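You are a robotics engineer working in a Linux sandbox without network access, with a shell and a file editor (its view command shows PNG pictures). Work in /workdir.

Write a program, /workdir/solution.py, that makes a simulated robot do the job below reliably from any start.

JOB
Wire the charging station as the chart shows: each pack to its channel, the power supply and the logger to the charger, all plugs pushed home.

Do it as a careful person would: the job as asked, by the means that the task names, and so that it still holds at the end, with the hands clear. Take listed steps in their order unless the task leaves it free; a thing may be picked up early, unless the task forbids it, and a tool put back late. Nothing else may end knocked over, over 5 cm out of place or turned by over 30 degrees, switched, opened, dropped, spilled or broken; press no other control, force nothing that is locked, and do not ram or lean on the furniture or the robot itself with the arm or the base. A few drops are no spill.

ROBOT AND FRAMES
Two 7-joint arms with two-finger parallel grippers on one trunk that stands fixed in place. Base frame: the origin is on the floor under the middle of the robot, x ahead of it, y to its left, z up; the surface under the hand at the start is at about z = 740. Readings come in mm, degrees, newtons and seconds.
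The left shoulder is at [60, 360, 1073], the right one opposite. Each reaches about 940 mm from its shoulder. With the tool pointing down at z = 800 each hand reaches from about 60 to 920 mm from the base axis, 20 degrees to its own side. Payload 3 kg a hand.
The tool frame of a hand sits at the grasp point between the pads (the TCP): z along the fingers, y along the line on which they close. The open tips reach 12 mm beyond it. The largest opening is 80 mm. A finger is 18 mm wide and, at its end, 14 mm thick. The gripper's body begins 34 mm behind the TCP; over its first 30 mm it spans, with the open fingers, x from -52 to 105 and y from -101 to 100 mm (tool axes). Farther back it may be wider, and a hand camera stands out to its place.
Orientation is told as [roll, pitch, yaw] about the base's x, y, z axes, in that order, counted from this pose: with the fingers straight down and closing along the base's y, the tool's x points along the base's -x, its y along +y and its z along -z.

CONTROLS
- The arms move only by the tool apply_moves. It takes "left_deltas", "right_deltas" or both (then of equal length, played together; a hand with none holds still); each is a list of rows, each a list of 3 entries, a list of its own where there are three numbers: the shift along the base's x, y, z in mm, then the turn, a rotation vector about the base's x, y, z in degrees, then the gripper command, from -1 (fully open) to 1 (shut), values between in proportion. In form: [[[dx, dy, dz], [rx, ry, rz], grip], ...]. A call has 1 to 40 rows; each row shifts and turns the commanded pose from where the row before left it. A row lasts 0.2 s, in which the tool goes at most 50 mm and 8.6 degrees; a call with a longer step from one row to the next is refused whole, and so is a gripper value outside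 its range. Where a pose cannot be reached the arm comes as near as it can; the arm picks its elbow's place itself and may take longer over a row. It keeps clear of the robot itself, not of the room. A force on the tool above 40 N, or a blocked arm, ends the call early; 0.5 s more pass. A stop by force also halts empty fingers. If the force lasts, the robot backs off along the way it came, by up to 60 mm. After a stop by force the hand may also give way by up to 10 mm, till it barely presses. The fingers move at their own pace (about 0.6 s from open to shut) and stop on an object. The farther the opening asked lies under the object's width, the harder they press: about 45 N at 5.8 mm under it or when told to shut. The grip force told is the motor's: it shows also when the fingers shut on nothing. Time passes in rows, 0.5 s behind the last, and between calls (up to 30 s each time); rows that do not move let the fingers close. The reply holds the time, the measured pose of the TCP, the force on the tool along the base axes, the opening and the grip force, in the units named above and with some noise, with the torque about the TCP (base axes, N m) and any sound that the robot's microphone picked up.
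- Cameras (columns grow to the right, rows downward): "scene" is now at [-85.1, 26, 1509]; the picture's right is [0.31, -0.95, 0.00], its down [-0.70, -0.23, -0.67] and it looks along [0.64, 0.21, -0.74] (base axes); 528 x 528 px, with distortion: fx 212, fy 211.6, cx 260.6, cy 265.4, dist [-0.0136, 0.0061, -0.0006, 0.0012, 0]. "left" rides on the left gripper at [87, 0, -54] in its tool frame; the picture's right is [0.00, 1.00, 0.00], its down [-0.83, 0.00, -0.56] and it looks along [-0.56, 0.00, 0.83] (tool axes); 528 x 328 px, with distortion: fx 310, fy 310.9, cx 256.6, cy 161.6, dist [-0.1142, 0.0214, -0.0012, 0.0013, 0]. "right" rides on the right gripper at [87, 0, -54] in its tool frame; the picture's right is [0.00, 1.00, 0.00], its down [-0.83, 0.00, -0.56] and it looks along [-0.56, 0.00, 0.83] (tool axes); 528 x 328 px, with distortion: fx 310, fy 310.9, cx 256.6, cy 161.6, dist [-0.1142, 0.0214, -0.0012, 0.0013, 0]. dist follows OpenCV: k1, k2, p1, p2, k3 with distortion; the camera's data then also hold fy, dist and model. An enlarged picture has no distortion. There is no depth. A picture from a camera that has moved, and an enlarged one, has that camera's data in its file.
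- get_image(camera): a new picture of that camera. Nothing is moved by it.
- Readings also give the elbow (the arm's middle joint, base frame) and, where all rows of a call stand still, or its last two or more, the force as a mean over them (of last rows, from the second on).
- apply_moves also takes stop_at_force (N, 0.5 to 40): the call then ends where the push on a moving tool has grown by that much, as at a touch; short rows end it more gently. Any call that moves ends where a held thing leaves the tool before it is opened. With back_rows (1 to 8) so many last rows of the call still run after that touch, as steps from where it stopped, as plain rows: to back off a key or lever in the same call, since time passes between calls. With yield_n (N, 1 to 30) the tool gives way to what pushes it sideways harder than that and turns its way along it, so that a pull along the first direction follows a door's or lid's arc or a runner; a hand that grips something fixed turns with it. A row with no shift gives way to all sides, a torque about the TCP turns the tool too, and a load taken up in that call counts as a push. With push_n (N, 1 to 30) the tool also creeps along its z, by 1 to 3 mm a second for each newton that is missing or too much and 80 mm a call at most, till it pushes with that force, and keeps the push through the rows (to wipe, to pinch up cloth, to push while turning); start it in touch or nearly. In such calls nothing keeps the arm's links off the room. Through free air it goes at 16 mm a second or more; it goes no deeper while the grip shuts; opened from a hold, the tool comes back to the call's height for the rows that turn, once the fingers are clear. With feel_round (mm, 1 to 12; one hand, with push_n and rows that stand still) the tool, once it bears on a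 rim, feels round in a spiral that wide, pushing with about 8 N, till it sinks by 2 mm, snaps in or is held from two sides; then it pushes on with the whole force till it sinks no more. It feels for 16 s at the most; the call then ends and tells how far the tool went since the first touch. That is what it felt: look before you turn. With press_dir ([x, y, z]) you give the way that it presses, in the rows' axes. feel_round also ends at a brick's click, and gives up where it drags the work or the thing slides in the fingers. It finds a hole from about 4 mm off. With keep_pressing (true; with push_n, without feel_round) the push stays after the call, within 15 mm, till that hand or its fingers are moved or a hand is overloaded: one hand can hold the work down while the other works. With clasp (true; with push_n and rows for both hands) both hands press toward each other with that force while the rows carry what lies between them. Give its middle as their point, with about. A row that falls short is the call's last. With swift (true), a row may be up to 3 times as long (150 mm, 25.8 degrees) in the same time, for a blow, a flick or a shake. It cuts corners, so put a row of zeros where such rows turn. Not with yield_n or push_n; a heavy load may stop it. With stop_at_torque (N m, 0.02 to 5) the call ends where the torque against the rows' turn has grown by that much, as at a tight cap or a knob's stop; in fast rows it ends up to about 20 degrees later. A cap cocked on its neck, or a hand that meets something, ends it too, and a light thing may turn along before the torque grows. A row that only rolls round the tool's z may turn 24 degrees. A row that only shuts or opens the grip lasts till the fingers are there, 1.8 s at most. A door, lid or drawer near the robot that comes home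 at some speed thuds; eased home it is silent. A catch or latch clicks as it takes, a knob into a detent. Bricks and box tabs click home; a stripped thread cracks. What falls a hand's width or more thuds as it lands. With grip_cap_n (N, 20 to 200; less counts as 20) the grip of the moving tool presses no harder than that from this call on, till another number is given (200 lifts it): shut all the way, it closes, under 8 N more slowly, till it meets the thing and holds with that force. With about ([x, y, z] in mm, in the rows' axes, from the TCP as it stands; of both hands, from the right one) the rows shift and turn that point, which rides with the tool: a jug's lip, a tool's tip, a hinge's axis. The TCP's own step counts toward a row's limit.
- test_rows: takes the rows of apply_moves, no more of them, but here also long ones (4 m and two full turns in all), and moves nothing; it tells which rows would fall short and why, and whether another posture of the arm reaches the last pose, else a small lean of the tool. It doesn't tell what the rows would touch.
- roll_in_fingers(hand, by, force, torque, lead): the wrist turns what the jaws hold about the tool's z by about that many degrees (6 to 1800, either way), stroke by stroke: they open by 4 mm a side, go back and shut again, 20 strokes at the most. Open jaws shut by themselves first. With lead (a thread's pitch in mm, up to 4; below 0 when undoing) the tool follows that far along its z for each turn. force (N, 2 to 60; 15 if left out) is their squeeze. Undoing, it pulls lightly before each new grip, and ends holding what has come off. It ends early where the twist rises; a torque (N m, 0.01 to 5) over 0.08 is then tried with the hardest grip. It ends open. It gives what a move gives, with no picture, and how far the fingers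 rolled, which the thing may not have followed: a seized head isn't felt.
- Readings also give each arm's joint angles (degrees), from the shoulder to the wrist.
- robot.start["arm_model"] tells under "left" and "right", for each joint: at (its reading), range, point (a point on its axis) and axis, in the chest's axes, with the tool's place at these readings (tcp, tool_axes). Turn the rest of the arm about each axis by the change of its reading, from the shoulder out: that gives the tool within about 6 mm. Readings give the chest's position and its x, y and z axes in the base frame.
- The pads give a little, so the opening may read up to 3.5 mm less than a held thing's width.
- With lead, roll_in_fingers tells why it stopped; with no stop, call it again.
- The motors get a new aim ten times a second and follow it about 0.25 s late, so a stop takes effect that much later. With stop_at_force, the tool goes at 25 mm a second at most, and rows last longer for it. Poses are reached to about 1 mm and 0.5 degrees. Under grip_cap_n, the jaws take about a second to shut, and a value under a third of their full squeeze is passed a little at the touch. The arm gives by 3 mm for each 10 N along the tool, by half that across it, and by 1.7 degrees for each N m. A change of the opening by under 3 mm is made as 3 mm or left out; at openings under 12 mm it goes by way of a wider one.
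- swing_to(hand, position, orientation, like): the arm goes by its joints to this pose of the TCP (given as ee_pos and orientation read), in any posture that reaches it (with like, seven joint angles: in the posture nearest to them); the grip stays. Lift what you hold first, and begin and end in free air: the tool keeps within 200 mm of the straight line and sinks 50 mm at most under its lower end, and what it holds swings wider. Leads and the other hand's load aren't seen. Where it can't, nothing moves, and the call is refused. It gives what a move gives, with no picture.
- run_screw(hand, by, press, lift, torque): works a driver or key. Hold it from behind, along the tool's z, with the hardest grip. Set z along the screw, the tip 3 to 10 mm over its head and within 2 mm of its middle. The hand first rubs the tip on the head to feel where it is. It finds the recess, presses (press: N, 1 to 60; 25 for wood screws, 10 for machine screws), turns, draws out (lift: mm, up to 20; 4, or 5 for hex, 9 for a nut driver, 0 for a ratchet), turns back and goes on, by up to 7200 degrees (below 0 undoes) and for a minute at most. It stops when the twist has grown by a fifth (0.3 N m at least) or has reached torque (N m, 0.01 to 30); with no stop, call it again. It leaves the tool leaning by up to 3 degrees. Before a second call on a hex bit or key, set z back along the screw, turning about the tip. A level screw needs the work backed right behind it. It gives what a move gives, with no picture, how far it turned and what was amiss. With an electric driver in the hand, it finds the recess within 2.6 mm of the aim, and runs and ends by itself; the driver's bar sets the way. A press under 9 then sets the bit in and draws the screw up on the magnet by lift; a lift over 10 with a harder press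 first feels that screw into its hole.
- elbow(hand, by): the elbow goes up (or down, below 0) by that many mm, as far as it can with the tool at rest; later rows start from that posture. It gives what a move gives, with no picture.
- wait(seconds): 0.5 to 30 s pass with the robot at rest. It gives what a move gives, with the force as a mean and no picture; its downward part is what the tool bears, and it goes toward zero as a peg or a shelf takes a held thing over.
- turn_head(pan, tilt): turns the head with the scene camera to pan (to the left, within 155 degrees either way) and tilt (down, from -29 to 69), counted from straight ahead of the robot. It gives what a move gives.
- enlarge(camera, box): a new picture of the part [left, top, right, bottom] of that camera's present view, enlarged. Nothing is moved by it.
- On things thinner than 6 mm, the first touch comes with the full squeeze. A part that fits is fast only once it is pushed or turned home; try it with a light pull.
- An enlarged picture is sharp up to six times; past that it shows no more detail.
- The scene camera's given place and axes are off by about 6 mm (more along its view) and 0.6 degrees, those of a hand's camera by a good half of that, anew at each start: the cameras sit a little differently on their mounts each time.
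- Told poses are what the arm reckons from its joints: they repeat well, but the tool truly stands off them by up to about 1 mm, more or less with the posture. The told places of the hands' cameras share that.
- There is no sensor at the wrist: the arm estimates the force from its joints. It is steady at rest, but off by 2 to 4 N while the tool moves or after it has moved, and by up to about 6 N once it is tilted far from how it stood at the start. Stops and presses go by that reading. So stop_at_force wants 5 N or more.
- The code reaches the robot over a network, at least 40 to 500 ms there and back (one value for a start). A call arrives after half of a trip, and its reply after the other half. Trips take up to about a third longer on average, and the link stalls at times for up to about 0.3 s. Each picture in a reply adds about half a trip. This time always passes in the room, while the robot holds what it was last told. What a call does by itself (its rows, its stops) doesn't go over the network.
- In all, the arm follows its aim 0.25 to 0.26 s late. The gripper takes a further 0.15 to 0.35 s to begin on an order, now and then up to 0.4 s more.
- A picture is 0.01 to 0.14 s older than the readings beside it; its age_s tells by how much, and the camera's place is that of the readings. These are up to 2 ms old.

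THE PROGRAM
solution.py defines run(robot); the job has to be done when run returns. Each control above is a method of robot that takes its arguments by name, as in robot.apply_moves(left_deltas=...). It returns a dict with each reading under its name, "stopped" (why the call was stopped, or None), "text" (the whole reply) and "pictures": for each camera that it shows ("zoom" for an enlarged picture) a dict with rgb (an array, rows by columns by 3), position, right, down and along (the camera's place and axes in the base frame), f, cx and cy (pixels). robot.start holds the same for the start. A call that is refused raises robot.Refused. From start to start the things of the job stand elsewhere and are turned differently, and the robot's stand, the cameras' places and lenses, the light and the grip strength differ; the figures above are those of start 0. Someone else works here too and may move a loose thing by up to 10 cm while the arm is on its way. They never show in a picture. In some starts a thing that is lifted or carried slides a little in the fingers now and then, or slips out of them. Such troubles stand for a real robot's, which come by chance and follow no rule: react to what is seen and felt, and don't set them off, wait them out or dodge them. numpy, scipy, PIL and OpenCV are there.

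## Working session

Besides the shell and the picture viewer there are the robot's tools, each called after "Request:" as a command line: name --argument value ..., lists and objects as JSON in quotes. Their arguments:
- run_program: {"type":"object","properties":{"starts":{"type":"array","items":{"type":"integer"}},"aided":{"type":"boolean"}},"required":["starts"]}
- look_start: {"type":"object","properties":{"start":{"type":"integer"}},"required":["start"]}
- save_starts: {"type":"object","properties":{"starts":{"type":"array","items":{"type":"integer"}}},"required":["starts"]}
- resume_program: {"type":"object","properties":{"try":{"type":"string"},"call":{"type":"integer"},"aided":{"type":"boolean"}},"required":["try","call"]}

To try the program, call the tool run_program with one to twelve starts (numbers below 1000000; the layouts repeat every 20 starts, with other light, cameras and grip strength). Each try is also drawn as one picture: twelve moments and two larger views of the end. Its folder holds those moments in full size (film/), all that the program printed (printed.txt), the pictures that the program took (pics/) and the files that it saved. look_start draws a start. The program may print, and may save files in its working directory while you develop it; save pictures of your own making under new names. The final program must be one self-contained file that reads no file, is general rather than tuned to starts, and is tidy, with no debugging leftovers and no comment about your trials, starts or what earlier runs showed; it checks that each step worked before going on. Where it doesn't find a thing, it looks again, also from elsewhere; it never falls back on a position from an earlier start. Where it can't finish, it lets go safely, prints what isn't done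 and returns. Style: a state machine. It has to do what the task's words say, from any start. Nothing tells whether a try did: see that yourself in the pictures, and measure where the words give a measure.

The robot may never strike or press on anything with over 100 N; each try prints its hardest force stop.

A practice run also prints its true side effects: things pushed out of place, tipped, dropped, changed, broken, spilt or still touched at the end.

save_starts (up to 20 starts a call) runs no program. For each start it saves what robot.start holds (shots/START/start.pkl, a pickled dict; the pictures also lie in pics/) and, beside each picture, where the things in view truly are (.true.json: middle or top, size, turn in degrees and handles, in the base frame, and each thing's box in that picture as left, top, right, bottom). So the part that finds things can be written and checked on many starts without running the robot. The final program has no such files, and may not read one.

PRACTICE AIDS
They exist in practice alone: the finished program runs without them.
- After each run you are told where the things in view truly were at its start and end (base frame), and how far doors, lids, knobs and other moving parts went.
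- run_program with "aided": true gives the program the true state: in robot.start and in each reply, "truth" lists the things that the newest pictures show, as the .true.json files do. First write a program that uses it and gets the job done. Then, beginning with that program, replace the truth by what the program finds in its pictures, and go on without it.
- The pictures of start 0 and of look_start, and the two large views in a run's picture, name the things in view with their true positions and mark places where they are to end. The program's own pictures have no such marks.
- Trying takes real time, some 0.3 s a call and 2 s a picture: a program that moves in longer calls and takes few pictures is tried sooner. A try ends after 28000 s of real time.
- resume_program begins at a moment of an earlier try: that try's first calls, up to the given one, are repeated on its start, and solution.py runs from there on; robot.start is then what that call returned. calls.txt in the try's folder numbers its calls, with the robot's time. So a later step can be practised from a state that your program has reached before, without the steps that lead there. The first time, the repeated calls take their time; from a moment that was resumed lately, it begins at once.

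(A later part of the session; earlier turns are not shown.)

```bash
    tight, loose, room = heights.grown(1), heights.grown(4), heights.room()
    cord, grasps = plug.cord, []
    for i in range(2, min(len(cord) - 3, 30), 2):
        ahead = cord[i - 2] - cord[i + 2]
        if cord[i, 2] > 7 or room[heights.cells(cord[i])] < 8:
            continue
        heading = np.degrees(np.arctan2(ahead[1], ahead[0]))
        pulls = np.array([length * turn(direction)[:, 0] for length in (45, 70, 100)
                          for direction in (heading + 180, heading + 150, heading + 210, 180, 145, 215)])
        ends = cord[i] + pulls
        chain = np.repeat(np.vstack([cord[i::-2], plug.pose.pos])[None], len(pulls), 0)
        links = norm(np.diff(chain[0], axis=0))
        for share in np.linspace(0.1, 1, 10):
            chain[:, 0] = cord[i] + share * pulls
            for n, link in enumerate(links):
                toward = chain[:, n + 1] - chain[:, n]
                chain[:, n + 1] = chain[:, n] + toward * (link / norm(toward))[:, None]
        nose = chain[:, -1] - chain[:, -2]
        costs = (spot_costs(heights, room, plug, chain[:, -1]) + 2 * np.arctan2(nose[:, 1], nose[:, 0]) ** 2
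                 + 0.2 * np.maximum(TABLE_FRONT + 40 - ends[:, 0], 0) + 0.3 * np.maximum(ends[:, 0] + 70, 0)
                 + 0.2 * np.maximum(abs(ends[:, 1]) - 350, 0))
        best = costs.argmin()
        for askew, tilt in grid((0, -20, 20), (0, 12)):
            pose = Pose([*cord[i, :2], tip_drop(tilt) + 0.4], turn(wrap(2 * (heading + askew)) / 2, -tilt))
            opening = 15 + 0.3 * abs(askew)
            rise, graze = fit_hand(heights, tight, loose, pose, opening, 2 * CORD_RADIUS)
            if rise < 0.1:
                cost = 0.6 * costs[best] + 0.25 * graze + 0.05 * abs(askew) + 0.08 * tilt + 0.015 * STRIDE * i
                end = Pose(pose.pos + pulls[best] * [1, 1, 0], turn(0.5 * pose.yaw, -tilt))
                grasps.append(Grasp(plug, Way.PULL, cost, pose, opening, end))
    return grasps


def choose_arm(grasps, arms, goal_of):
    """The cheapest of the grasps that an arm can reach, both on the table and at its goal."""
    best = None
    for grasp in sorted(grasps, key=lambda grasp: grasp.cost):
        if best and grasp.cost > best.cost:
            break
        poses = (grasp.pose, goal_of(grasp))
        margin, arm = max(((min(arm.reach(pose) for pose in poses), arm) for arm in arms), key=lambda pair: pair[0])
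        grasp.cost += 0.04 * max(35 - margin, 0)
        if margin > 5 and (best is None or grasp.cost < best.cost):
            grasp.arm, best = arm, grasp
    return best


def plan_grasp(table, plugs, plug, arms):
    """The best way to bring this plug nearer to its socket, or None."""
    heights = Heights(table, plugs, plug)
    seat = seated_pose(plug.goal)
    plans = [choose_arm(body_grasps(heights, plug, Way.PLUG_IN), arms, lambda grasp: seat @ grasp.hold.inverse())]
    if plans[0] is None or plans[0].cost + 5 * plug.tries[Way.PLUG_IN] > 8:
        cleared = Heights(table, plugs, plug, cord_free=140)
        spots = grid(range(-210, -59, 10), range(-340, 341, 10), [PLUG_HEIGHT / 2])
        costs = spot_costs(cleared, cleared.room(), plug, spots)
        upright = Pose([-8, 0, 9], turn(0, -TILT))
        inserter = max(arms, key=lambda arm: arm.reach(seat @ upright))
        shifts = body_grasps(heights, plug, Way.SHIFT)
        for arm in arms:
            for n in np.argsort(costs):
                if min(a.reach(upright.shifted(spots[n])) for a in (arm, inserter)) > 30:
                    break
            options = [copy.copy(grasp) for grasp in shifts]
            for grasp in options:
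                backward = grasp.hold.axes[0, 0] < 0
                grasp.end = Pose(spots[n], turn(np.copysign(70, plug.pose.yaw) * backward)) @ grasp.hold.inverse()
                grasp.cost += 7 + 0.6 * costs[n] + 4 * backward
            plans.append(choose_arm(options, [arm], lambda grasp: grasp.end))
        pulls = cord_grasps(cleared, plug)
        for grasp in pulls:
            grasp.cost += 7
        plans.append(choose_arm(pulls, arms, lambda grasp: grasp.end))
    plans = [plan for plan in plans if plan]
    for plan in plans:
        plan.cost += 5 * plug.tries[plan.way]
    return min(plans, key=lambda plan: plan.cost, default=None)


def hanging_cord(pair):
    """Roughly where the cord between two sockets will come to lie."""
    a, b = SOCKET_Y[list(pair)]
    angle = np.linspace(0, np.pi, 40)
    depth = np.interp(abs(a - b), (100, 200), (180, 150))
    return np.c_[-15 - (18 + depth) * np.sin(angle) ** 0.7, (a + b) / 2 + (a - b) / 2 * np.cos(angle)]


def in_the_way(cord, plug):
    """How much a cord along these points would hinder the grasp of a plug."""
    gap = norm(cord[:, :2] - plug.pose([-8, 0, 0])[:2]).min()
    return ramp(gap, 50, 20) * np.interp(plug.pose.pos[0], (-130, -70), (1, 2.2)) * (1.8 if plug.kind == 'black' else 1)


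def first_move_cost(plug, socket, other_socket):
    """How much plugging this end in first would drag or twist the loose end."""
    before = (plug.mate.pose.inverse()(plug.pose.pos))[1]
    across = SOCKET_Y[socket] - plug.mate.tail[1]
    crosses_now = across * np.sign(before) < 35
    crosses_later = across * (SOCKET_Y[other_socket] - SOCKET_Y[socket]) > 0
    return 0.05 * max(abs(across) - 150, 0) + 0.004 * abs(across) + 6 * crosses_now + 4 * crosses_later


def order_leads(leads, pairs):
    """Give each untouched lead its pair of sockets and its first end; returns those ends, best first."""
    def start(lead, pair):
        return min(((first_move_cost(plug, *sockets), plug, sockets) for plug in lead for sockets in (pair, pair[::-1])),
                   key=lambda option: option[0])

    def lead_cost(lead, pair):
        middle = np.mean([plug.pose.pos[1] for plug in lead])
        return start(lead, pair)[0] + ((middle - SOCKET_Y[list(pair)].mean()) / 100) ** 2

    firsts, cords = [], []
    for kind in PLUG_SIZE:
        own = [lead for lead in leads if lead[0].kind == kind]
        shares = itertools.permutations([pair for pair in pairs if SOCKET_KIND[pair[0]] == kind], len(own))
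        for lead, pair in zip(own, min(shares, key=lambda share: sum(map(lead_cost, own, share)))):
            _, plug, (plug.goal, plug.mate.goal) = start(lead, pair)
            firsts.append(plug)
            cords.append(hanging_cord(pair))
    hindrance = np.array([[sum(in_the_way(cord, end) for end in (later, later.mate))
                           + 0.8 * sum(in_the_way(later.cord, end) for end in (first, first.mate) if later.cord is not None)
                           for later in firsts] for first, cord in zip(firsts, cords)])
    totals = {order: sum(hindrance[pair] for pair in itertools.combinations(order, 2))
              for order in itertools.permutations(range(len(firsts)))}
    return sorted(((min(total for order, total in totals.items() if order[0] == n), plug) for n, plug in enumerate(firsts)),
                  key=lambda pair: pair[0])


E
cat > src/f_robot.py <<'E'
# --------------------------------------------------------------------------
# The robot
# --------------------------------------------------------------------------
class Setback(Exception):
    """A step did not work out."""


class Link:
    """The robot, with its latest readings and the sounds that it has heard."""

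    def __init__(self, robot):
        self.robot, self.readings, self.sounds = robot, robot.start, []

    def call(self, control, **arguments):
        try:
            reply = getattr(self.robot, control)(**arguments)
        except self.robot.Refused as refusal:
            raise Setback(f'{control} was refused: {refusal}')
        if 'left_ee_pos' in reply:
            self.readings = reply
        self.sounds += [line for line in reply['text'].splitlines() if line.startswith('heard')]
        return reply

    def heard(self, sound):
        """Whether this sound was heard since it was last asked for."""
        before = self.sounds
        self.sounds = [line.replace(sound, '') for line in before]
        return self.sounds != before

    def picture(self, camera, box=None):
        reply = self.call('enlarge', camera=camera, box=box) if box else self.call('get_image', camera=camera)
        return View(reply['pictures']['zoom' if box else camera])


class Arm:
    """One arm with its hand and camera. Poses are those of the hand in the station's frame."""

    def __init__(self, link, side):
        self.link, self.side = link, side
        self.frame = level_pose([0, 0, 0, 0])       # the station as this arm reckons it
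        self.mount = None                           # correction of its camera's place
        self.opening = 80.0

    def reading(self, name):
        return self.link.readings[f'{self.side}_{name}']

    @property
    def told_pose(self):
        return Pose(self.reading('ee_pos'), turn(*self.reading('orientation')[::-1]))

    @property
    def pose(self):
        return self.frame.inverse() @ self.told_pose

    def reach(self, pose):
        """How much farther than this pose the arm could stretch."""
        told = self.frame @ pose
        wrist = (told([0, 0, 207]) - SHOULDER[self.side]) @ told.axes
        return 719.4 - np.hypot(wrist[2], norm(wrist[:2]) - 88)

    def rows(self, poses, step):
        rows, now, grip = [], self.told_pose, float(np.clip(1 - self.opening / 40, -1, 1))
        for pose in poses:
            goal = self.frame @ pose
            shift = goal.pos - now.pos
            spin = Rotation.from_matrix(goal.axes @ now.axes.T).as_rotvec(degrees=True)
            count = int(max(norm(shift) / step, norm(spin) / 7.5)) + 1
            rows += [[(shift / count).tolist(), (spin / count).tolist(), grip]] * count
            now = goal
        return rows + [[[0, 0, 0], [0, 0, 0], grip]]

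    def play(self, rows, **options):
        """Run rows; returns whether they were stopped."""
        for first in range(0, len(rows), 40):
            if self.link.call('apply_moves', **{f'{self.side}_deltas': rows[first:first + 40]}, **options)['stopped']:
                return True
        return False

    def move(self, *poses, step=45.0, **options):
        """Go through the poses and make sure that the last one is reached."""
        self.play(self.rows(poses, step), **options)
        miss = poses[-1].inverse() @ self.pose
        if norm(miss.pos) > 4 or Rotation.from_matrix(miss.axes).magnitude() > 0.06:
            raise Setback(f'the {self.side} hand did not get there')

    def feel(self, *poses, force, step=5.0):
        """Go through the poses until the hand touches something; returns whether it did."""
        return self.play(self.rows(poses, step), stop_at_force=force)

    def grip(self, opening):
        """Open or shut the fingers; returns the width that they come to."""
        self.opening = opening
        self.play(self.rows([], 1) * 2)
        return self.reading('width')

    def look(self, box=None):
        return self.link.picture(self.side, box).seen_from(self.frame, self.mount)

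    def above(self, z):
        pose = self.pose
        return pose.shifted([0, 0, max(z - pose.pos[2], 0)])

    def parking(self):
        return self.frame.inverse() @ Pose(PARKING[self.side], np.eye(3))

    @property
    def parked(self):
        return norm(self.told_pose.pos - PARKING[self.side]) < 15

    def park(self):
        if not self.parked:
            self.move(self.above(CARRY_Z + 30), self.parking())


E
cat > src/g_job.py <<'E'
# --------------------------------------------------------------------------
# The job
# --------------------------------------------------------------------------
class State(enum.Enum):
    FIND_STATION = enum.auto()
    READ_CHART = enum.auto()
    SURVEY = enum.auto()
    CHOOSE = enum.auto()
    CALIBRATE = enum.auto()
    APPROACH = enum.auto()
    TAKE = enum.auto()
    GAUGE = enum.auto()
    INSERT = enum.auto()
    RELEASE = enum.auto()
    LAY_DOWN = enum.auto()
    PULL = enum.auto()
    PRESS = enum.auto()
    RECOVER = enum.auto()
    FINISH = enum.auto()
    DONE = enum.auto()


class Job:
    """The state machine: each state has a method of its name that returns the next state."""
    MOST_STEPS = 700
    HEAD_POSES = ((20, 45), (-15, 45), (55, 45), (20, 25), (-50, 45), (20, 62))

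    def __init__(self, robot):
        self.link = Link(robot)
        self.arms = [Arm(self.link, side) for side in PARKING]
        self.frame = self.mount = self.scene = self.pack_colours = self.table = self.grasp = None
        self.pairs = []         # sockets that are to be joined
        self.leads = [(Plug(kind), Plug(kind)) for kind in ['yellow'] * len(PACKS) + ['black', 'white']]
        for a, b in self.leads:
            a.mate, b.mate = b, a
        self.plugs = [plug for lead in self.leads for plug in lead]
        self.head_poses = iter(self.HEAD_POSES)
        self.fruitless_looks = 0
        self.setbacks_in_a_row = 0

    def run(self):
        state = State.FIND_STATION
        for step in itertools.count():
            if state is State.DONE:
                return
            if step > self.MOST_STEPS and state is State.CHOOSE or self.setbacks_in_a_row > 14:
                state = State.FINISH
            try:
                state = getattr(self, state.name.lower())()
            except Setback as setback:
                print(f'{state.name}: {setback}')
                self.setbacks_in_a_row += 1
                state = State.RECOVER

    # ---- getting to know the place ----

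    def find_station(self):
        for arm in self.arms:
            arm.park()
        self.scene = self.link.picture('scene')
        frame, scores = search_station(self.scene, grid(range(400, 1050, 14), range(-600, 700, 14), range(-12, 13, 4)), [(3, 3, 0.8)])
        if scores.max(1).min() > 0.25:
            self.frame, self.mount = frame, None
            views = self.scene_tiles()
            for view in views:
                frame, _ = search_station(view, np.r_[frame.pos[:2], frame.yaw] + grid(*[range(-30, 31, 3)] * 2, [0]), [])
            self.frame, self.mount, sightings = fit_station(views, frame, (6, 0.6))
            scores = sum(pack_scores(view, np.array([[*self.frame.pos[:2], self.frame.yaw]]))[0] for view in views)
            self.pack_colours = [list(PACK_HUES)[n] for n in scores.argmax(1)]
            if len({k for _, k, _ in sightings}) >= 8 and len(set(self.pack_colours)) == len(PACKS):
                for arm in self.arms:
                    arm.frame = self.frame
                return State.READ_CHART
        return self.look_elsewhere('the station')

    def read_chart(self):
        scene = self.scene.seen_from(self.frame, self.mount)
        for radius in (270, 340, 220):
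            view = self.link.picture('scene', scene.box_round(np.mean(CHART_CORNERS, 0), radius))
            colours = read_chart(view.seen_from(self.frame, self.mount))
            if colours:
                self.pairs = [(PACKS[self.pack_colours.index(colour)], channel) for colour, channel in zip(colours, CHANNELS)]
                self.pairs += [(SUPPLY, DC_IN), (LOGGER, LOG)]
                print('The chart gives channels 1 to 4 to:', ', '.join(colours))
                return State.SURVEY
        return self.look_elsewhere('the chart')

    def look_elsewhere(self, missing):
        pan, tilt = next(self.head_poses, (None, None))
        if pan is None:
            print(f'Could not make out {missing}.')
            return State.FINISH
        self.link.call('turn_head', pan=pan, tilt=tilt)
        return State.FIND_STATION

    def scene_tiles(self):
        scene = self.scene.seen_from(self.frame, self.mount)
        return [self.link.picture('scene', scene.box_round(np.array([-150.0, y, 0]), 255)) for y in (200, -200)]

    def calibrate(self):
        """Find where the hand's camera sits, from its own finger pads, and where the sockets are for this arm."""
        arm = self.grasp.arm
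        outward = 1 if arm.side == 'left' else -1
        pads = []
        for n, y in enumerate((230, 230, 140, 140, 310, 310)):
            arm.opening = (80, 30)[n % 2]
            arm.move(Pose([-200, outward * y, 75], turn()))
            opening = arm.grip(arm.opening)
            view = self.link.picture(arm.side, [84, 216, 444, 328])
            corners = [find_pad(view.seen_from(arm.told_pose), side, opening) for side in (-1, 1)]
            pads += [(view, arm.told_pose, *corner) for corner in corners if corner]
            if len(pads) >= 4:
                break
        else:
            raise Setback('the finger pads were not found')
        arm.opening = 80
        views, frame = [], arm.frame
        for x, y, z in ((-70, 195, 100), (-42, 250, 82), (-42, 90, 82), (-42, -70, 82), (-42, -230, 82)):
            pose = Pose([x, outward * y, z], turn(0, -TILT))
            if arm.reach(pose) < 5:
                break
            arm.move(pose)
            views.append(self.link.picture(arm.side))
            if len(views) == 1:
                around = np.r_[frame.pos[:2], frame.yaw] + grid(range(-45, 46, 3), range(-45, 46, 3), [0])
                arm.frame, _ = search_station(views[0], around, [(0.75, 0.75, 0)])
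        frame, mount, sightings = fit_station(views, arm.frame, (3, 0.35), pads)
        if len(sightings) < 2 * len(views) + 1 or norm(frame.pos - self.frame.pos) > 50:
            arm.frame = self.frame
            raise Setback('the sockets were not found')
        arm.frame, arm.mount = frame, mount
        return State.APPROACH

    # ---- deciding ----

    def survey(self):
        """Look the table over: with the head's camera, or from a hand if that showed nothing to do."""
        for arm in self.arms:
            arm.park()
        viewpoint = self.fruitless_looks % 4
        if viewpoint < 2:
            views = [view.seen_from(self.frame, self.mount) for view in self.scene_tiles()]
        else:
            arm = self.arms[viewpoint - 2]
            arm.move(Pose([-220, 130 if arm.side == 'left' else -130, 300], turn(0, 10)))
            views = [arm.look()]
            arm.park()
        self.table = TableMap(views, (-380, 20), (-480, 450), 1.0)
        popped = self.link.heard('pop')
        for kind in PLUG_SIZE:
            plugs = [plug for plug in self.plugs if plug.kind == kind]
            strays = match_plugs(self.table, plugs)
            for plug in plugs:
                plug.firm &= not (popped or bool(strays))
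        raise_cords(self.table, self.plugs)
        return State.CHOOSE

    def choose(self):
        """Pick the next plug: one that may have come loose, then the second end of a lead, then a new lead."""
        for plug in self.plugs:
            if plug.socket is not None and not plug.firm:
                pose = plug.pose @ Pose([-9, 0, 9], turn(0, -TILT))
                self.grasp = Grasp(plug, Way.PRESS, 0, pose, PLUG_SIZE[plug.kind][3] + 9)
                self.grasp.arm = max(self.arms, key=lambda arm: arm.reach(pose))
                return State.APPROACH if self.grasp.arm.mount else State.CALIBRATE
        if all(plug.firm for plug in self.plugs):
            return State.FINISH
        filled = {plug.socket for plug in self.plugs}
        queue = [(-30, plug) for plug in self.plugs if plug.socket is None and plug.mate.socket is not None]
        fresh = [lead for lead in self.leads if all(plug.socket is None and plug.pose for plug in lead)]
        if fresh:
            queue += order_leads(fresh, [pair for pair in self.pairs if not filled & set(pair)])
        best, self.grasp = np.inf, None
        for hindrance, plug in queue:
            if plug.seen and 3 * hindrance + 12 * sum(plug.tries.values()) // 4 < best:
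                grasp = plan_grasp(self.table, self.plugs, plug, self.arms)
                if grasp and sum(plug.tries.values()) < 12 and 3 * hindrance + grasp.cost < best:
                    best, self.grasp = 3 * hindrance + grasp.cost, grasp
        if self.grasp is None:
            self.fruitless_looks += 1
            return State.SURVEY if self.fruitless_looks < 5 else State.FINISH
        self.fruitless_looks = 0
        return State.APPROACH if self.grasp.arm.mount else State.CALIBRATE

    # ---- taking a plug ----

    def approach(self):
        """Hover over the plug and see that it still lies where it was."""
        grasp, arm, plug = self.grasp, self.grasp.arm, self.grasp.plug
        arm.opening = grasp.opening
        hover = grasp.pose.shifted([0, 0, 76 - grasp.pose.pos[2]])
        arm.move(arm.above(CARRY_Z + 20), hover)
        if grasp.way is Way.PRESS:
            return State.PRESS
        x, y, _ = plug.pose.pos
        near = TableMap([arm.look()], (x - 70, x + 45), (y - 60, y + 60), 0.4)
        starts = [x, y, plug.pose.yaw] + grid(range(-9, 10, 3), range(-9, 10, 3), (-15, 0, 15))
        pose, quality = near.fit_plug(plug.kind, near.fields(plug.kind, 2.0), 2.0, starts)
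        shift = (pose.pos - plug.pose.pos) * [1, 1, 0]
        if grasp.way is Way.PULL:
            shift = near.centre_on_cord(plug.kind, grasp.pose)
        elif quality < 0.3 or norm(shift) > 9 or abs(wrap(pose.yaw - plug.pose.yaw)) > 20:
            shift = None
        if shift is None:
            plug.tries[grasp.way] += 0.5
            raise Setback(f'the {plug.kind} plug is not where it was')
        grasp.pose = grasp.pose.shifted(shift)
        return State.TAKE

    def take(self):
        grasp, arm, plug = self.grasp, self.grasp.arm, self.grasp.plug
        plug.tries[grasp.way] += 1
        plug.handled = plug.mate.handled = True
        over = grasp.pose.shifted([0, 0, 45])
        if grasp.way is Way.PULL:
            arm.feel(over, grasp.pose.shifted([0, 0, 6]), force=8)
            arm.feel(grasp.pose.shifted([0, 0, -5]), force=6, step=1)
        elif arm.feel(over, grasp.pose, force=8):
            arm.play(arm.rows([arm.pose.shifted([0, 0, 0.8])], 1))
        if arm.pose.pos[2] > grasp.pose.pos[2] + 5:
            raise Setback(f'something is in the way of the {plug.kind} plug')
        grasp.hold = grasp.hold.shifted((grasp.pose.pos - arm.pose.pos)[2] * grasp.pose.axes[2])
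        width = arm.grip(0)
        if width < 1:
            raise Setback(f'the {plug.kind} plug was missed')
        if grasp.way is Way.PULL:
            return State.PULL
        return State.GAUGE if grasp.way is Way.PLUG_IN and self.holds_squarely() else State.LAY_DOWN

    def holds_squarely(self):
        return -2.6 < self.grasp.arm.reading('width') - PLUG_SIZE[self.grasp.plug.kind][3] < 0.6

    def carry(self, pose):
        """Lift the plug, clear of the station, and bring the hand to a pose."""
        arm = self.grasp.arm
        lifted = arm.above(CARRY_Z)
        arm.move(arm.above(CARRY_Z - 20), lifted.shifted([min(-55 - lifted.pos[0], 0), 0, 0]), pose, step=22)
        if arm.reading('width') < 1:
            raise Setback(f'the {self.grasp.plug.kind} plug slipped out')

    # ---- plugging it in ----

    def gauge(self):
        """See how the plug sits in the fingers. Black and white show best against the bare table."""
        grasp, arm, plug = self.grasp, self.grasp.arm, self.grasp.plug
        if plug.kind == 'yellow':
            self.carry(Pose([-55, SOCKET_Y[plug.goal], CARRY_Z], turn(0, -grasp.hold.pitch)))
        else:
            self.carry(Pose([-140, np.clip(SOCKET_Y[plug.goal], -290, 290), CARRY_Z], turn()))
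        view = self.link.picture(arm.side, [190, 228, 330, 328]).seen_from(arm.told_pose, arm.mount)
        grasp.hold, outline = gauge_plug(view, plug.kind, grasp.hold)
        finger_gap = PLUG_SIZE[plug.kind][1] - grasp.hold.inverse()([9, 0, -FINGER_TIP])[0]
        fit = (outline > LEAST_OUTLINE[plug.kind] and self.holds_squarely() and finger_gap > 1
               and 4 < grasp.hold.pitch < 30 and arm.reach(self.seat_pose()) > 0)
        return State.INSERT if fit else State.LAY_DOWN

    def seat_pose(self):
        """The hand's pose when the plug that it holds is home."""
        hold, plug = self.grasp.hold, self.grasp.plug
        tilt = np.clip(hold.pitch, 10, 24)
        seat = seated_pose(plug.goal)
        nose = [PLUG_SIZE[plug.kind][2] - 2, 0, 0]
        return Pose(seat(nose) - turn(0, -tilt) @ hold(nose), turn(0, -tilt))

    def insert(self):
        arm, plug = self.grasp.arm, self.grasp.plug
        seat = self.seat_pose()
        _, shoulder, tip, _ = PLUG_SIZE[plug.kind]
        before = seat.shifted([shoulder - tip - 5, 0, 0])
        arm.move(before.shifted([-20, 0, 16]), before.shifted([-8, 0, 0]), before, step=14)
        if arm.reading('width') < 1:
            raise Setback(f'the {plug.kind} plug slipped out')
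        if self.push_home(seat):
            return State.RELEASE
        arm.move(arm.pose.shifted([-18, 0, 0]), step=4)
        plug.tries[Way.PLUG_IN] += 0.5
        return State.GAUGE if plug.tries[Way.PLUG_IN] % 1 else State.LAY_DOWN

    def push_home(self, seat):
        """Push straight; if the plug bears on the rim, feel for the hole. True once it has snapped in."""
        arm = self.grasp.arm
        self.link.heard('snap')
        arm.feel(seat.shifted([-6, 0, 0]), seat.shifted([12, 0, 0]), force=24, step=1.3)
        if self.link.heard('snap'):
            return True
        if arm.pose.pos[0] < seat.pos[0] - 4.5:
            arm.play(arm.rows([], 1) * 10, push_n=28, press_dir=arm.frame.axes[:, 0].tolist(), feel_round=4)
            if self.link.heard('snap'):
                return True
        if arm.pose.pos[0] > seat.pos[0] - 6:
            arm.feel(arm.pose.shifted([16, 0, 0]), force=34, step=1.0)
        return self.link.heard('snap')

    def release(self):
        arm, plug = self.grasp.arm, self.grasp.plug
        arm.grip(PLUG_SIZE[plug.kind][3] + 9)
        plug.socket, plug.pose, plug.firm = plug.goal, seated_pose(plug.goal), True
        plug.tries = dict.fromkeys(Way, 0)
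        self.setbacks_in_a_row = 0
        arm.move(arm.pose.shifted([-4, 0, 25]), arm.above(CARRY_Z + 30).shifted([-10, 0, 0]), arm.parking())
        return State.SURVEY

    def press(self):
        """Take hold of a plug that may have come loose, and push it home again."""
        grasp, arm, plug = self.grasp, self.grasp.arm, self.grasp.plug
        plug.tries[Way.PRESS] += 1
        arm.feel(grasp.pose.shifted([-3, 0, 0]), force=8)
        if arm.grip(0) < 6:
            plug.socket, plug.handled = None, True
            raise Setback(f'a {plug.kind} plug has come out')
        arm.feel(arm.pose.shifted([20, 0, 0]), force=26, step=1.3)
        return State.RELEASE

    # ---- making a plug easier to take ----

    def lay_down(self):
        grasp, arm, plug = self.grasp, self.grasp.arm, self.grasp.plug
        if grasp.end is None:
            heights = Heights(self.table, self.plugs, plug, cord_free=140)
            plug.pose = arm.pose @ grasp.hold
            spots = grid(range(-210, -59, 10), range(-340, 341, 10), [PLUG_HEIGHT / 2])
            ends = (Pose(spots[n], turn()) @ grasp.hold.inverse()
                    for n in np.argsort(spot_costs(heights, heights.room(), plug, spots)))
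            grasp.end = next((end for end in ends if arm.reach(end) > 30), arm.pose)
        end = grasp.end.shifted([0, 0, max(tip_drop(grasp.end.pitch) - grasp.end.pos[2], 0) + 1.5])
        self.carry(end.shifted([0, 0, CARRY_Z - end.pos[2]]))
        arm.feel(end, force=8)
        plug.pose = arm.pose @ grasp.hold
        arm.grip(arm.reading('width') + 12)
        return State.SURVEY

    def pull(self):
        grasp, arm, plug = self.grasp, self.grasp.arm, self.grasp.plug
        arm.feel(arm.pose.shifted([0, 0, 8]), grasp.end.shifted([0, 0, 8]), grasp.end.shifted([0, 0, 3]), force=12)
        plug.pose = plug.pose.shifted((arm.pose.pos - grasp.pose.pos) * [1, 1, 0])
        arm.grip(16)
        return State.SURVEY

    # ---- trouble, and the end ----

    def let_go(self):
        """Set down whatever a hand holds, open it and bring both hands clear."""
        for arm in self.arms:
            if arm.opening == 0 and arm.reading('width') > 1 and arm.pose.pos[2] > 25:
                back = arm.pose.shifted([min(-60 - arm.pose.pos[0], 0), 0, 0])
                arm.feel(back, force=15)
                arm.feel(arm.pose.shifted([0, 0, 19 - arm.pose.pos[2]]), force=8)
            if arm.opening == 0:
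                arm.grip(max(arm.reading('width') + 10, 24))
            arm.park()

    def recover(self):
        self.let_go()
        return State.SURVEY if self.pairs else State.FIND_STATION

    def finish(self):
        try:
            self.let_go()
        except Setback as setback:
            print(f'The hands could not be parked: {setback}')
        home = {plug.socket for plug in self.plugs if plug.firm}
        empty = [SOCKET_NAMES[k] for k in range(len(SOCKET_Y)) if k not in home]
        print('Not done: no plug is home in ' + ', '.join(empty) if empty else 'All twelve plugs are home.')
        return State.DONE


def run(robot):
    Job(robot).run()
E
python3 - <<'E'
s=open('/workdir/src/a_geometry.py').read()
s=s.replace("SUPPLY, DC_IN,","""SOCKET_NAMES = ['the power supply', 'the outer left pack', 'the inner left pack', 'DC IN', 'channel 1', 'channel 2',
                'channel 3', 'channel 4', 'LOG', 'the inner right pack', 'the outer right pack', 'the logger']
SUPPLY, DC_IN,""")
s=s.replace("PLUG_HEIGHT, RELIEF","LEAST_OUTLINE = {'yellow': 25, 'white': 15, 'black': 5}\nPLUG_HEIGHT, RELIEF")
open('/workdir/src/a_geometry.py','w').write(s)
s=open('/workdir/src/c_leads.py').read()
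s=s.replace('''    def follow_cord(''','''    def centre_on_cord(self, kind, pose):
        """The sideways shift that brings a hand's pose over the nearest cord of this kind, or None."""
        across = np.arange(-9, 9.1, 0.5)
        flat = Pose([*pose.pos[:2], CORD_RADIUS + 0.5], turn(pose.yaw))
        share = sample(self.classes[CORD_COLOUR[kind]], self.project(flat(grid(range(-4, 5), across, [0]))))
        profile = ndimage.gaussian_filter1d(share.reshape(9, -1).mean(0), 3)
        best = np.argmax(profile - 0.02 * abs(across))
        return across[best] * flat.axes[:, 1] if profile[best] > 0.35 else None

    def follow_cord(''')
open('/workdir/src/c_leads.py','w').write(s)
E
cat > footer.py <<'E'


# ======================= development harness =======================
import pickle, time as _time
np.set_printoptions(precision=1, suppress=True, linewidth=200)
_LOG = []
_N = [0]
class _Proxy:
    def __init__(s, robot): s._r = robot; s.start = robot.start; s.Refused = robot.Refused; s.n = 0; s.truth = []
    def __getattr__(s, name):
        def call(**kw):
            s.n += 1
            try: r = getattr(s._r, name)(**kw)
            except s._r.Refused as e:
                _LOG.append((name, kw, str(e))); raise
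            _LOG.append((name, kw, r))
            if 'pictures' in r and r['pictures']: s.truth = r.get('truth', [])
            if name == 'apply_moves':
                h = 'left' if 'left_deltas' in kw else 'right'; arm = _JOB[0].arms[h == 'right']; p = arm.frame.inverse() @ Pose(r[h + '_ee_pos'], turn(*r[h + '_orientation'][::-1]))
                extra = [x for x in r['text'].split('\n') if not x.startswith(('t:', 'left_', 'right_', 'chest', 'head')) and 'joints allow' not in x]
                print(f'   c{s.n} t{r["t"]} {h[0]} n{len(kw[h + "_deltas"])}', p.pos, 'y%.0f p%.1f' % (p.yaw, p.pitch), 'w', r[h + '_width'], 'F', r[h + '_wrist_force'], {k: v for k, v in kw.items() if 'deltas' not in k and k != 'press_dir'} or '', (r['stopped'] or '')[:90], extra or '')
            return r
        return call
_JOB = [None]
def _save(name, im, q=88):
    cv2.imwrite(name + '.jpg', np.ascontiguousarray(np.clip(im, 0, 255).astype(np.uint8)[:, :, ::-1]), [cv2.IMWRITE_JPEG_QUALITY, q])
def _im(x, gain=1): return np.ascontiguousarray(np.clip(x * gain, 0, 255).astype(np.uint8))
def _poly(im, uv, c, closed=False): cv2.polylines(im, [np.round(uv).astype(np.int32)], closed, c, 1)
def _hull(im, uv, c): cv2.polylines(im, [cv2.convexHull(np.round(uv).astype(np.int32))], True, c, 1)
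def _tag(): return 'd%03d' % _JOB[0].link.robot.n
def _wrap_state(name):
    f = getattr(Job, name)
    def g(self):
        t = _time.process_time()
        print(f'{name.upper()} @c{self.link.robot.n}')
        try: return f(self)
        finally:
            if name == 'choose': _draw_choice(self)
            if name == 'calibrate': a = self.grasp.arm; print('   frame', a.frame.pos, a.frame.yaw, 'mount', a.mount and a.mount.pos)
            if _time.process_time() - t > 6: print('   cpu %.1f' % (_time.process_time() - t))
    setattr(Job, name, g)
def _draw_choice(job):
    T = job.table; im = _im(T.rgb)
    cols = [(0, 0, 255), (0, 200, 255), (255, 0, 255), (0, 160, 0), (0, 255, 0), (120, 60, 255)]
    for n, lead in enumerate(job.leads):
        for m, p in enumerate(lead):
            if p.seen:
                _hull(im, T.project(p.pose(plug_corners(p.kind))), cols[n])
                u = T.project(p.pose([30, 0, 0]) if p.socket is None else p.pose([-30, 12, -25])); cv2.putText(im, f'{n}{"ab"[m]}' + ('C' if p.covered else ''), (int(u[0]) - 8, int(u[1])), 0, 0.4, cols[n], 1)
            if p.cord is not None and (m == 0 or not p.whole): _poly(im, T.project(p.cord), cols[n])
    g = job.grasp
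    print('   ', ' '.join(f'{n // 2}{"ab"[n % 2]}:' + (f'S{p.socket}' + '?' * (not p.firm) if p.socket is not None else '(%.0f,%.0f,%.0f)' % (*p.pose.pos[:2], p.pose.yaw) if p.seen else 'UNSEEN') + '!' * (not p.whole) + 'C' * p.covered for n, p in enumerate(job.plugs)))
    if g and not all(p.firm for p in job.plugs):
        n = job.plugs.index(g.plug)
        print(f'    -> {n // 2}{"ab"[n % 2]} {g.plug.kind} {g.way.name} goal {g.plug.goal} {g.arm.side} cost %.1f' % g.cost, g.pose.pos, 'yaw %.0f tilt %.0f open %.0f' % (g.pose.yaw, -g.pose.pitch, g.opening), g.end.pos if g.end else '')
        for s in (-1, 1): _hull(im, T.project(g.pose(grid((-9, 9), (s * g.opening / 2, s * (g.opening / 2 + 14)), [-12]))), (255, 255, 255))
        if g.end: _poly(im, T.project([g.pose.pos * [1, 1, 0], g.end.pos * [1, 1, 0]]), (255, 255, 255))
    cv2.putText(im, _tag() + (' ' + g.way.name if g else ''), (5, 390), 0, 0.6, (255, 255, 0), 1)
    _save(_tag() + '_survey', im)
for _s in State:
    if _s is not State.DONE: _wrap_state(_s.name.lower())
_gauge = gauge_plug
def gauge_plug(view, kind, expected):
    p, q = _gauge(view, kind, expected)
    job = _JOB[0]; im = _im(view.rgb.astype(np.float32), 1.4)
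    for c, w, m, a in plug_parts(kind, 0.5)[:2]: _hull(im, view.project(p(m)), (0, 255, 255))
    w = job.grasp.arm.told_pose @ p
    T = [t for t in job.link.robot.truth if 'plug' in t['name'] and norm(np.array(t['centre']) - w.pos) < 15]
    print('    gauge', kind, 'exp', expected.pos, '%.1f' % expected.pitch, 'got', p.pos, '%.1f' % p.pitch, 'q %.1f' % q, *(('err', w.pos - T[0]['centre'], 'pitch %.1f' % w.pitch, T[0].get('tilt')) if T else ()))
    _save(_tag() + '_gauge', im); return p, q
_fit = TableMap.fit_plug
def _fit_plug(self, kind, fields, spacing, starts):
    p, q = _fit(self, kind, fields, spacing, starts)
    if self.step < 0.9:
        job = _JOB[0]; im = _im(self.rgb, 1.3); _hull(im, self.project(p(plug_corners(kind))), (0, 255, 255)); _save(_tag() + '_near', im)
        old = job.grasp.plug.pose
        print('    near', kind, p.pos[:2], '%.0f' % p.yaw, 'shift', (p.pos - old.pos)[:2], '%.0f' % wrap(p.yaw - old.yaw), 'q %.2f' % q)
    return p, q
TableMap.fit_plug = _fit_plug
_fs = fit_station
def fit_station(views, frame, spread, pads=(), **kw):
    r = _fs(views, frame, spread, pads, **kw)
    print('    fit_station from', frame.pos, 'to', r[0].pos, '%.2f' % r[0].yaw, 'mount', r[1].pos, Rotation.from_matrix(r[1].axes).as_rotvec(degrees=True) * 10, 'pads', len(pads), 'sightings', [k for _, k, _ in r[2]])
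    return r
def run(robot):
    _JOB[0] = job = Job(_Proxy(robot))
    try:
        _EXTRA(job) if '_EXTRA' in globals() else job.run()
    finally:
        if not getattr(robot, 'replay', False): pickle.dump((robot.start, _LOG), open('log.pkl', 'wb'))
E
cat > build.sh <<'E'
#!/bin/bash
# build.sh dev|final [extra]
cd /workdir
if [ "$1" = final ]; then cat src/*.py > solution.py; else cat src/*.py footer.py $2 > solution.py; fi
python3 -c "import ast;ast.parse(open('solution.py').read())" && wc -l solution.py
E
chmod +x build.sh; ./build.sh dev
cat > t6.py <<'E'
from dev import *
import sys,os,types
os.makedirs('tmp/o',exist_ok=True); 
F=pickle.load(open('tmp/frames.pkl','rb'))
S=types.ModuleType('S'); exec(compile(open('solution.py').read(),'/workdir/solution.py','exec'),S.__dict__)
data={s:coll(s) for s in map(int,sys.argv[1:])}
os.chdir('tmp/o')
for s,L in data.items():
    f=F[s]; fr=S.Pose(f[0],f[1]); vs=[S.View(pic(L[n])).seen_from(fr,S.Pose(f[2],f[3])) for n in('t0','t1')]
    R=types.SimpleNamespace(start={},Refused=Exception); job=S.Job(S._Proxy(R)); S._JOB[0]=job; job.link.robot.n=s
    for a in job.arms: a.frame=fr
    job.pairs=[(2,4),(1,5),(10,6),(9,7),(0,3),(11,8)]
    t=time.time(); job.table=S.TableMap(vs,(-380,20),(-480,450),1.0)
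    for kind in S.PLUG_SIZE:
        st=S.match_plugs(job.table,[p for p in job.plugs if p.kind==kind])
        if st: print('STRAY',kind,[p.pos for p in st])
    S.raise_cords(job.table,job.plugs); t1=time.time()
    job.choose(); print('   time %.1f %.1f'%(t1-t,time.time()-t1), [p.goal for p in job.plugs])
E
python3 t6.py $(seq 20 39)
```

```text
1501 solution.py
CHOOSE @c20
    0a:(-29,196,36) 0b:(-58,234,36) 1a:(-62,351,19) 1b:(-47,305,18) 2a:(-26,-257,2) 2b:(-28,-209,2) 3a:(-103,-188,-8) 3b:(-93,-140,-9) 4a:(-39,23,22) 4b:(-19,-21,22) 5a:(-73,-48,19) 5b:(-56,-94,19)
    -> 4a black PLUG_IN goal 3 left cost 0.3 [-46.3  20.2  14.9] yaw 14 tilt 15 open 27 
   time 2.6 0.1 [4, 2, 5, 1, 9, 7, 10, 6, 3, 0, 11, 8]
CHOOSE @c21
    0a:(-133,309,-13) 0b:(-145,263,-13) 1a:(-34,155,20) 1b:(-50,200,19) 2a:(-62,-313,6) 2b:(-67,-265,6) 3a:(-103,-194,-13) 3b:(-92,-147,-13) 4a:(-100,65,-28) 4b:(-78,110,-26) 5a:(-22,-64,-3) 5b:(-18,-16,-3)
    -> 2b yellow PLUG_IN goal 10 right cost 0.0 [ -75.4 -266.    14.9] yaw 6 tilt 15 open 29 
   time 2.7 0.3 [5, 1, 4, 2, 6, 10, 9, 7, 3, 0, 8, 11]
CHOOSE @c22
    0a:(-96,270,0) 0b:(-96,223,0) 1a:(-68,181,16) 1b:(-55,135,16) 2a:(-134,-176,-5) 2b:(-121,-129,-8) 3a:(-71,-306,-3) 3b:(-69,-259,-3) 4a:(-108,25,22) 4b:(-127,69,22) 5a:(-54,-94,10) 5b:(-44,-143,9)
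    -> 3b yellow PLUG_IN goal 10 right cost 0.0 [ -77.5 -258.3   14.9] yaw -3 tilt 15 open 29 
   time 2.8 0.1 [5, 1, 2, 4, 9, 7, 6, 10, 0, 3, 8, 11]
CHOOSE @c23
    0a:(-101,322,-18) 0b:(-117,277,-18) 1a:(-138,-180,9) 1b:(-146,-132,9) 2a:(-128,107,-2) 2b:(-126,155,-1) 3a:(-36,-233,-28) 3b:(-60,-274,-28) 4a:(-47,119,10) 4b:(-39,72,10) 5a:(-109,-28,0) 5b:(-109,-75,1)
    -> 0b yellow PLUG_IN goal 1 left cost 0.0 [-124.9  279.1   14.9] yaw -18 tilt 15 open 29 
   time 2.4 0.1 [5, 1, 10, 6, 4, 2, 7, 9, 0, 3, 11, 8]
CHOOSE @c24
    0a:(-76,271,-8) 0b:(-69,318,-8) 1a:(-132,-285,18) 1b:(-147,-240,18) 2a:(-27,-140,-11) 2b:(-38,-187,-11) 3a:(-31,118,22) 3b:(-47,163,21) 4a:(-125,-4,-27) 4b:(-102,40,-24) 5a:(-62,-45,-34) 5b:(-89,-84,-33)
    -> 0a yellow PLUG_IN goal 1 left cost 0.0 [-84.1 271.8  14.9] yaw -8 tilt 15 open 29 
   time 2.5 0.1 [1, 5, 6, 10, 7, 9, 4, 2, 0, 3, 11, 8]
CHOOSE @c25
    0a:(-21,-258,-17) 0b:(-36,-304,-17) 1a:(-139,274,29) 1b:(-116,231,29) 2a:(-126,-197,-13) 2b:(-116,-150,-12) 3a:(-20,99,22) 3b:(-39,144,23) 4a:(-111,1,1) 4b:(-111,-44,2) 5a:(-41,-89,1) 5b:(-19,-39,-8)
    -> 5a white PLUG_IN goal 8 left cost 0.0 [-48.9 -88.7  14.9] yaw 1 tilt 15 open 29 
   time 2.7 0.2 [10, 6, 2, 4, 9, 7, 5, 1, 3, 0, 8, 11]
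CHOOSE @c26
    0a:(-18,-165,21) 0b:(-37,-121,21) 1a:(-90,156,-7)C 1b:(-92,110,-6) 2a:(-113,-166,-17) 2b:(-125,-213,-16) 3a:(-118,295,29) 3b:(-96,252,25) 4a:(-28,157,3) 4b:(-27,107,2) 5a:(-89,-17,-21) 5b:(-106,-61,-20)
    -> 5b white PLUG_IN goal 8 left cost 0.0 [-113.5  -58.4   14.9] yaw -20 tilt 15 open 29 
   time 2.3 0.2 [9, 7, 2, 4, 6, 10, 5, 1, 0, 3, 11, 8]
CHOOSE @c27
    0a:(-22,159,-29) 0b:(-47,118,-30) 1a:(-83,280,6) 1b:(-79,231,7) 2a:(-123,-141,-9) 2b:(-131,-188,-10) 3a:(-59,-274,10) 3b:(-68,-227,10) 4a:(-75,50,1) 4b:(-74,2,2) 5a:(-19,-173,7) 5b:(-27,-126,8)
    -> 4a black PLUG_IN goal 3 left cost 0.0 [-82.8  49.5  14.9] yaw 1 tilt 15 open 24 
   time 2.3 0.1 [2, 4, 5, 1, 7, 9, 6, 10, 3, 0, 11, 8]
STRAY white [array([-324.3,  351. ,    6. ])]
CHOOSE @c28
    0a:(-98,208,-5) 0b:(-103,160,-5) 1a:(-79,-257,-7) 1b:(-77,-284,2) 2a:(-53,-184,21) 2b:(-77,-140,17) 3a:(-135,252,0) 3b:(-134,300,0) 4a:(-59,98,7) 4b:(-53,50,7) 5a:(-134,-57,-13) 5b:(-122,-11,-13)
    -> 2b yellow PLUG_IN goal 7 left cost 0.0 [ -84.4 -142.6   14.9] yaw 17 tilt 15 open 29 
   time 2.6 0.1 [2, 4, 10, 6, 9, 7, 1, 5, 3, 0, 8, 11]
CHOOSE @c29
    0a:(-66,239,-18) 0b:(-50,284,-19) 1a:(-137,55,-2) 1b:(-134,103,1) 2a:(-38,-269,11) 2b:(-47,-222,11) 3a:(-43,-130,-18) 3b:(-58,-176,-18) 4a:(-30,-36,19) 4b:(-47,9,20) 5a:(-126,-67,-15) 5b:(-116,-20,-9)C
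    -> 4b black PLUG_IN goal 3 left cost 0.3 [-54.8   5.8  14.9] yaw 12 tilt 15 open 27 
   time 2.1 0.1 [1, 5, 4, 2, 6, 10, 7, 9, 0, 3, 8, 11]
CHOOSE @c30
    0a:(-24,199,11) 0b:(-34,246,10) 1a:(-94,236,22)C 1b:(-112,281,23) 2a:(-134,-63,0) 2b:(-135,-111,-1) 3a:(-20,-178,9) 3b:(-28,-131,10) 4a:(-80,42,-8)C 4b:(-99,-10,-10) 5a:(-43,-26,-31) 5b:(-17,15,-31)
    -> 5a white PLUG_IN goal 8 left cost 1.1 [-49.9 -21.7  14.9] yaw -15 tilt 15 open 35 
   time 2.1 0.1 [4, 2, 1, 5, 7, 9, 10, 6, 3, 0, 8, 11]
CHOOSE @c31
    0a:(-121,303,-13) 0b:(-133,257,-13) 1a:(-34,150,15) 1b:(-47,196,15) 2a:(-120,-314,-33) 2b:(-93,-273,-32) 3a:(-150,-149,-27) 3b:(-127,-107,-26) 4a:(-99,46,-15) 4b:(-112,0,-16) 5a:(-24,-81,-6) 5b:(-18,-33,-6)
    -> 5a white PLUG_IN goal 8 left cost 1.7 [-32.  -79.8  16.4] yaw -6 tilt 21 open 29 
   time 2.1 0.1 [5, 1, 4, 2, 6, 10, 9, 7, 3, 0, 8, 11]
CHOOSE @c32
    0a:(-87,337,8) 0b:(-81,289,8) 1a:(-32,-122,6) 1b:(-26,-170,6) 2a:(-138,125,4) 2b:(-142,173,5) 3a:(-84,-201,30) 3b:(-109,-158,31) 4a:(-29,23,-14) 4b:(-19,70,-13) 5a:(-124,-48,0) 5b:(-123,0,0)
    -> 1b yellow PLUG_IN goal 9 right cost 0.0 [ -34.1 -170.7   14.9] yaw 6 tilt 15 open 29 
   time 2.1 0.1 [5, 1, 7, 9, 4, 2, 10, 6, 0, 3, 8, 11]
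CHOOSE @c33
    0a:(-61,164,2) 0b:(-62,212,3) 1a:(-62,-223,6) 1b:(-56,-271,6) 2a:(-124,268,2) 2b:(-124,221,2) 3a:(-114,-148,-16) 3b:(-128,-195,-17) 4a:(-72,101,5) 4b:(-68,53,4) 5a:(-56,-116,14) 5b:(-42,-163,13)
    -> 5a white PLUG_IN goal 8 left cost 0.0 [ -63.4 -118.3   14.9] yaw 14 tilt 15 open 29 
   time 2.3 0.1 [5, 1, 7, 9, 2, 4, 6, 10, 3, 0, 8, 11]
STRAY white [array([-327. ,  274.1,    6. ]), array([-331.4,  305.9,    6. ])]
CHOOSE @c34
    0a:(-36,231,-3) 0b:(-40,183,-3) 1a:(-52,-149,-12) 1b:(-58,-197,-12) 2a:(-58,301,-26) 2b:(-38,344,-26) 3a:(-144,-302,8) 3b:(-151,-254,9) 4a:(-49,93,-12) 4b:(-59,47,-12) 5a:(-110,-47,24) 5b:(-87,-90,29)
    -> 5b white PLUG_IN goal 8 left cost 0.0 [-94.1 -93.8  14.9] yaw 29 tilt 15 open 29 
   time 2.6 0.1 [2, 4, 7, 9, 1, 5, 6, 10, 3, 0, 11, 8]
CHOOSE @c35
    0a:(-109,127,32) 0b:(-125,168,32) 1a:(-109,-142,-18) 1b:(-124,-187,-18) 2a:(-94,307,18)! 2b:(-79,262,19)! 3a:(-44,-310,23) 3b:(-64,-266,23) 4a:(-59,81,-22) 4b:(-78,37,-21) 5a:(-99,-74,2) 5b:(-100,-26,2)
    -> 3b yellow PLUG_IN goal 10 left cost 0.0 [ -70.9 -268.9   14.9] yaw 23 tilt 15 open 29 
   time 2.8 0.1 [4, 2, 7, 9, 5, 1, 6, 10, 3, 0, 8, 11]
CHOOSE @c36
    0a:(-52,354,-11) 0b:(-61,308,-11) 1a:(-20,173,6) 1b:(-17,125,6) 2a:(-123,-255,-10)C 2b:(-115,-208,-11) 3a:(-20,-197,26) 3b:(-43,-154,26) 4a:(-115,-3,-10) 4b:(-107,44,-9) 5a:(-19,-0,4) 5b:(-17,-48,3)
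    -> 5b white PLUG_IN goal 8 left cost 1.7 [-24.8 -48.8  16.4] yaw 3 tilt 21 open 29 
   time 2.7 0.1 [5, 1, 2, 4, 9, 7, 10, 6, 0, 3, 11, 8]
CHOOSE @c37
    0a:(-134,284,-27) 0b:(-156,242,-27) 1a:(-79,168,7) 1b:(-73,120,7) 2a:(-150,-264,-19) 2b:(-134,-218,-19) 3a:(-30,-145,-9) 3b:(-38,-192,-8) 4a:(-108,-52,-14)C 4b:(-96,-6,-15) 5a:(-44,-92,13) 5b:(-55,-45,12)
    -> 1a yellow PLUG_IN goal 2 left cost 0.0 [-86.9 166.8  14.9] yaw 7 tilt 15 open 29 
   time 2.5 0.1 [5, 1, 2, 4, 9, 7, 6, 10, 0, 3, 8, 11]
CHOOSE @c38
    0a:(-90,-338,-27) 0b:(-69,-295,-27) 1a:(-134,-130,34) 1b:(-102,-170,30) 2a:(-186,210,-8)! 2b:(-178,258,-8)! 3a:(-71,214,21) 3b:(-53,170,21) 4a:(-66,42,-4) 4b:(-71,77,18) 5a:(-38,-28,-14) 5b:(-45,-71,-12)
    -> 5b white PLUG_IN goal 8 left cost 0.0 [-52.7 -69.5  14.9] yaw -12 tilt 15 open 29 
   time 2.6 0.1 [6, 10, 7, 9, 4, 2, 1, 5, 0, 3, 11, 8]
CHOOSE @c39
    0a:(-106,295,-15) 0b:(-119,249,-15) 1a:(-115,-163,-13) 1b:(-127,-212,-13) 2a:(-43,-241,1) 2b:(-44,-194,1) 3a:(-139,186,6) 3b:(-134,139,6) 4a:(-43,-9,34) 4b:(-15,-48,33) 5a:(-110,-61,-4)C 5b:(-115,-110,-5)
    -> 3b yellow PLUG_IN goal 4 left cost 0.0 [-142.2  138.1   14.9] yaw 6 tilt 15 open 29 
   time 2.7 0.1 [5, 1, 6, 10, 9, 7, 2, 4, 3, 0, 11, 8]
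```

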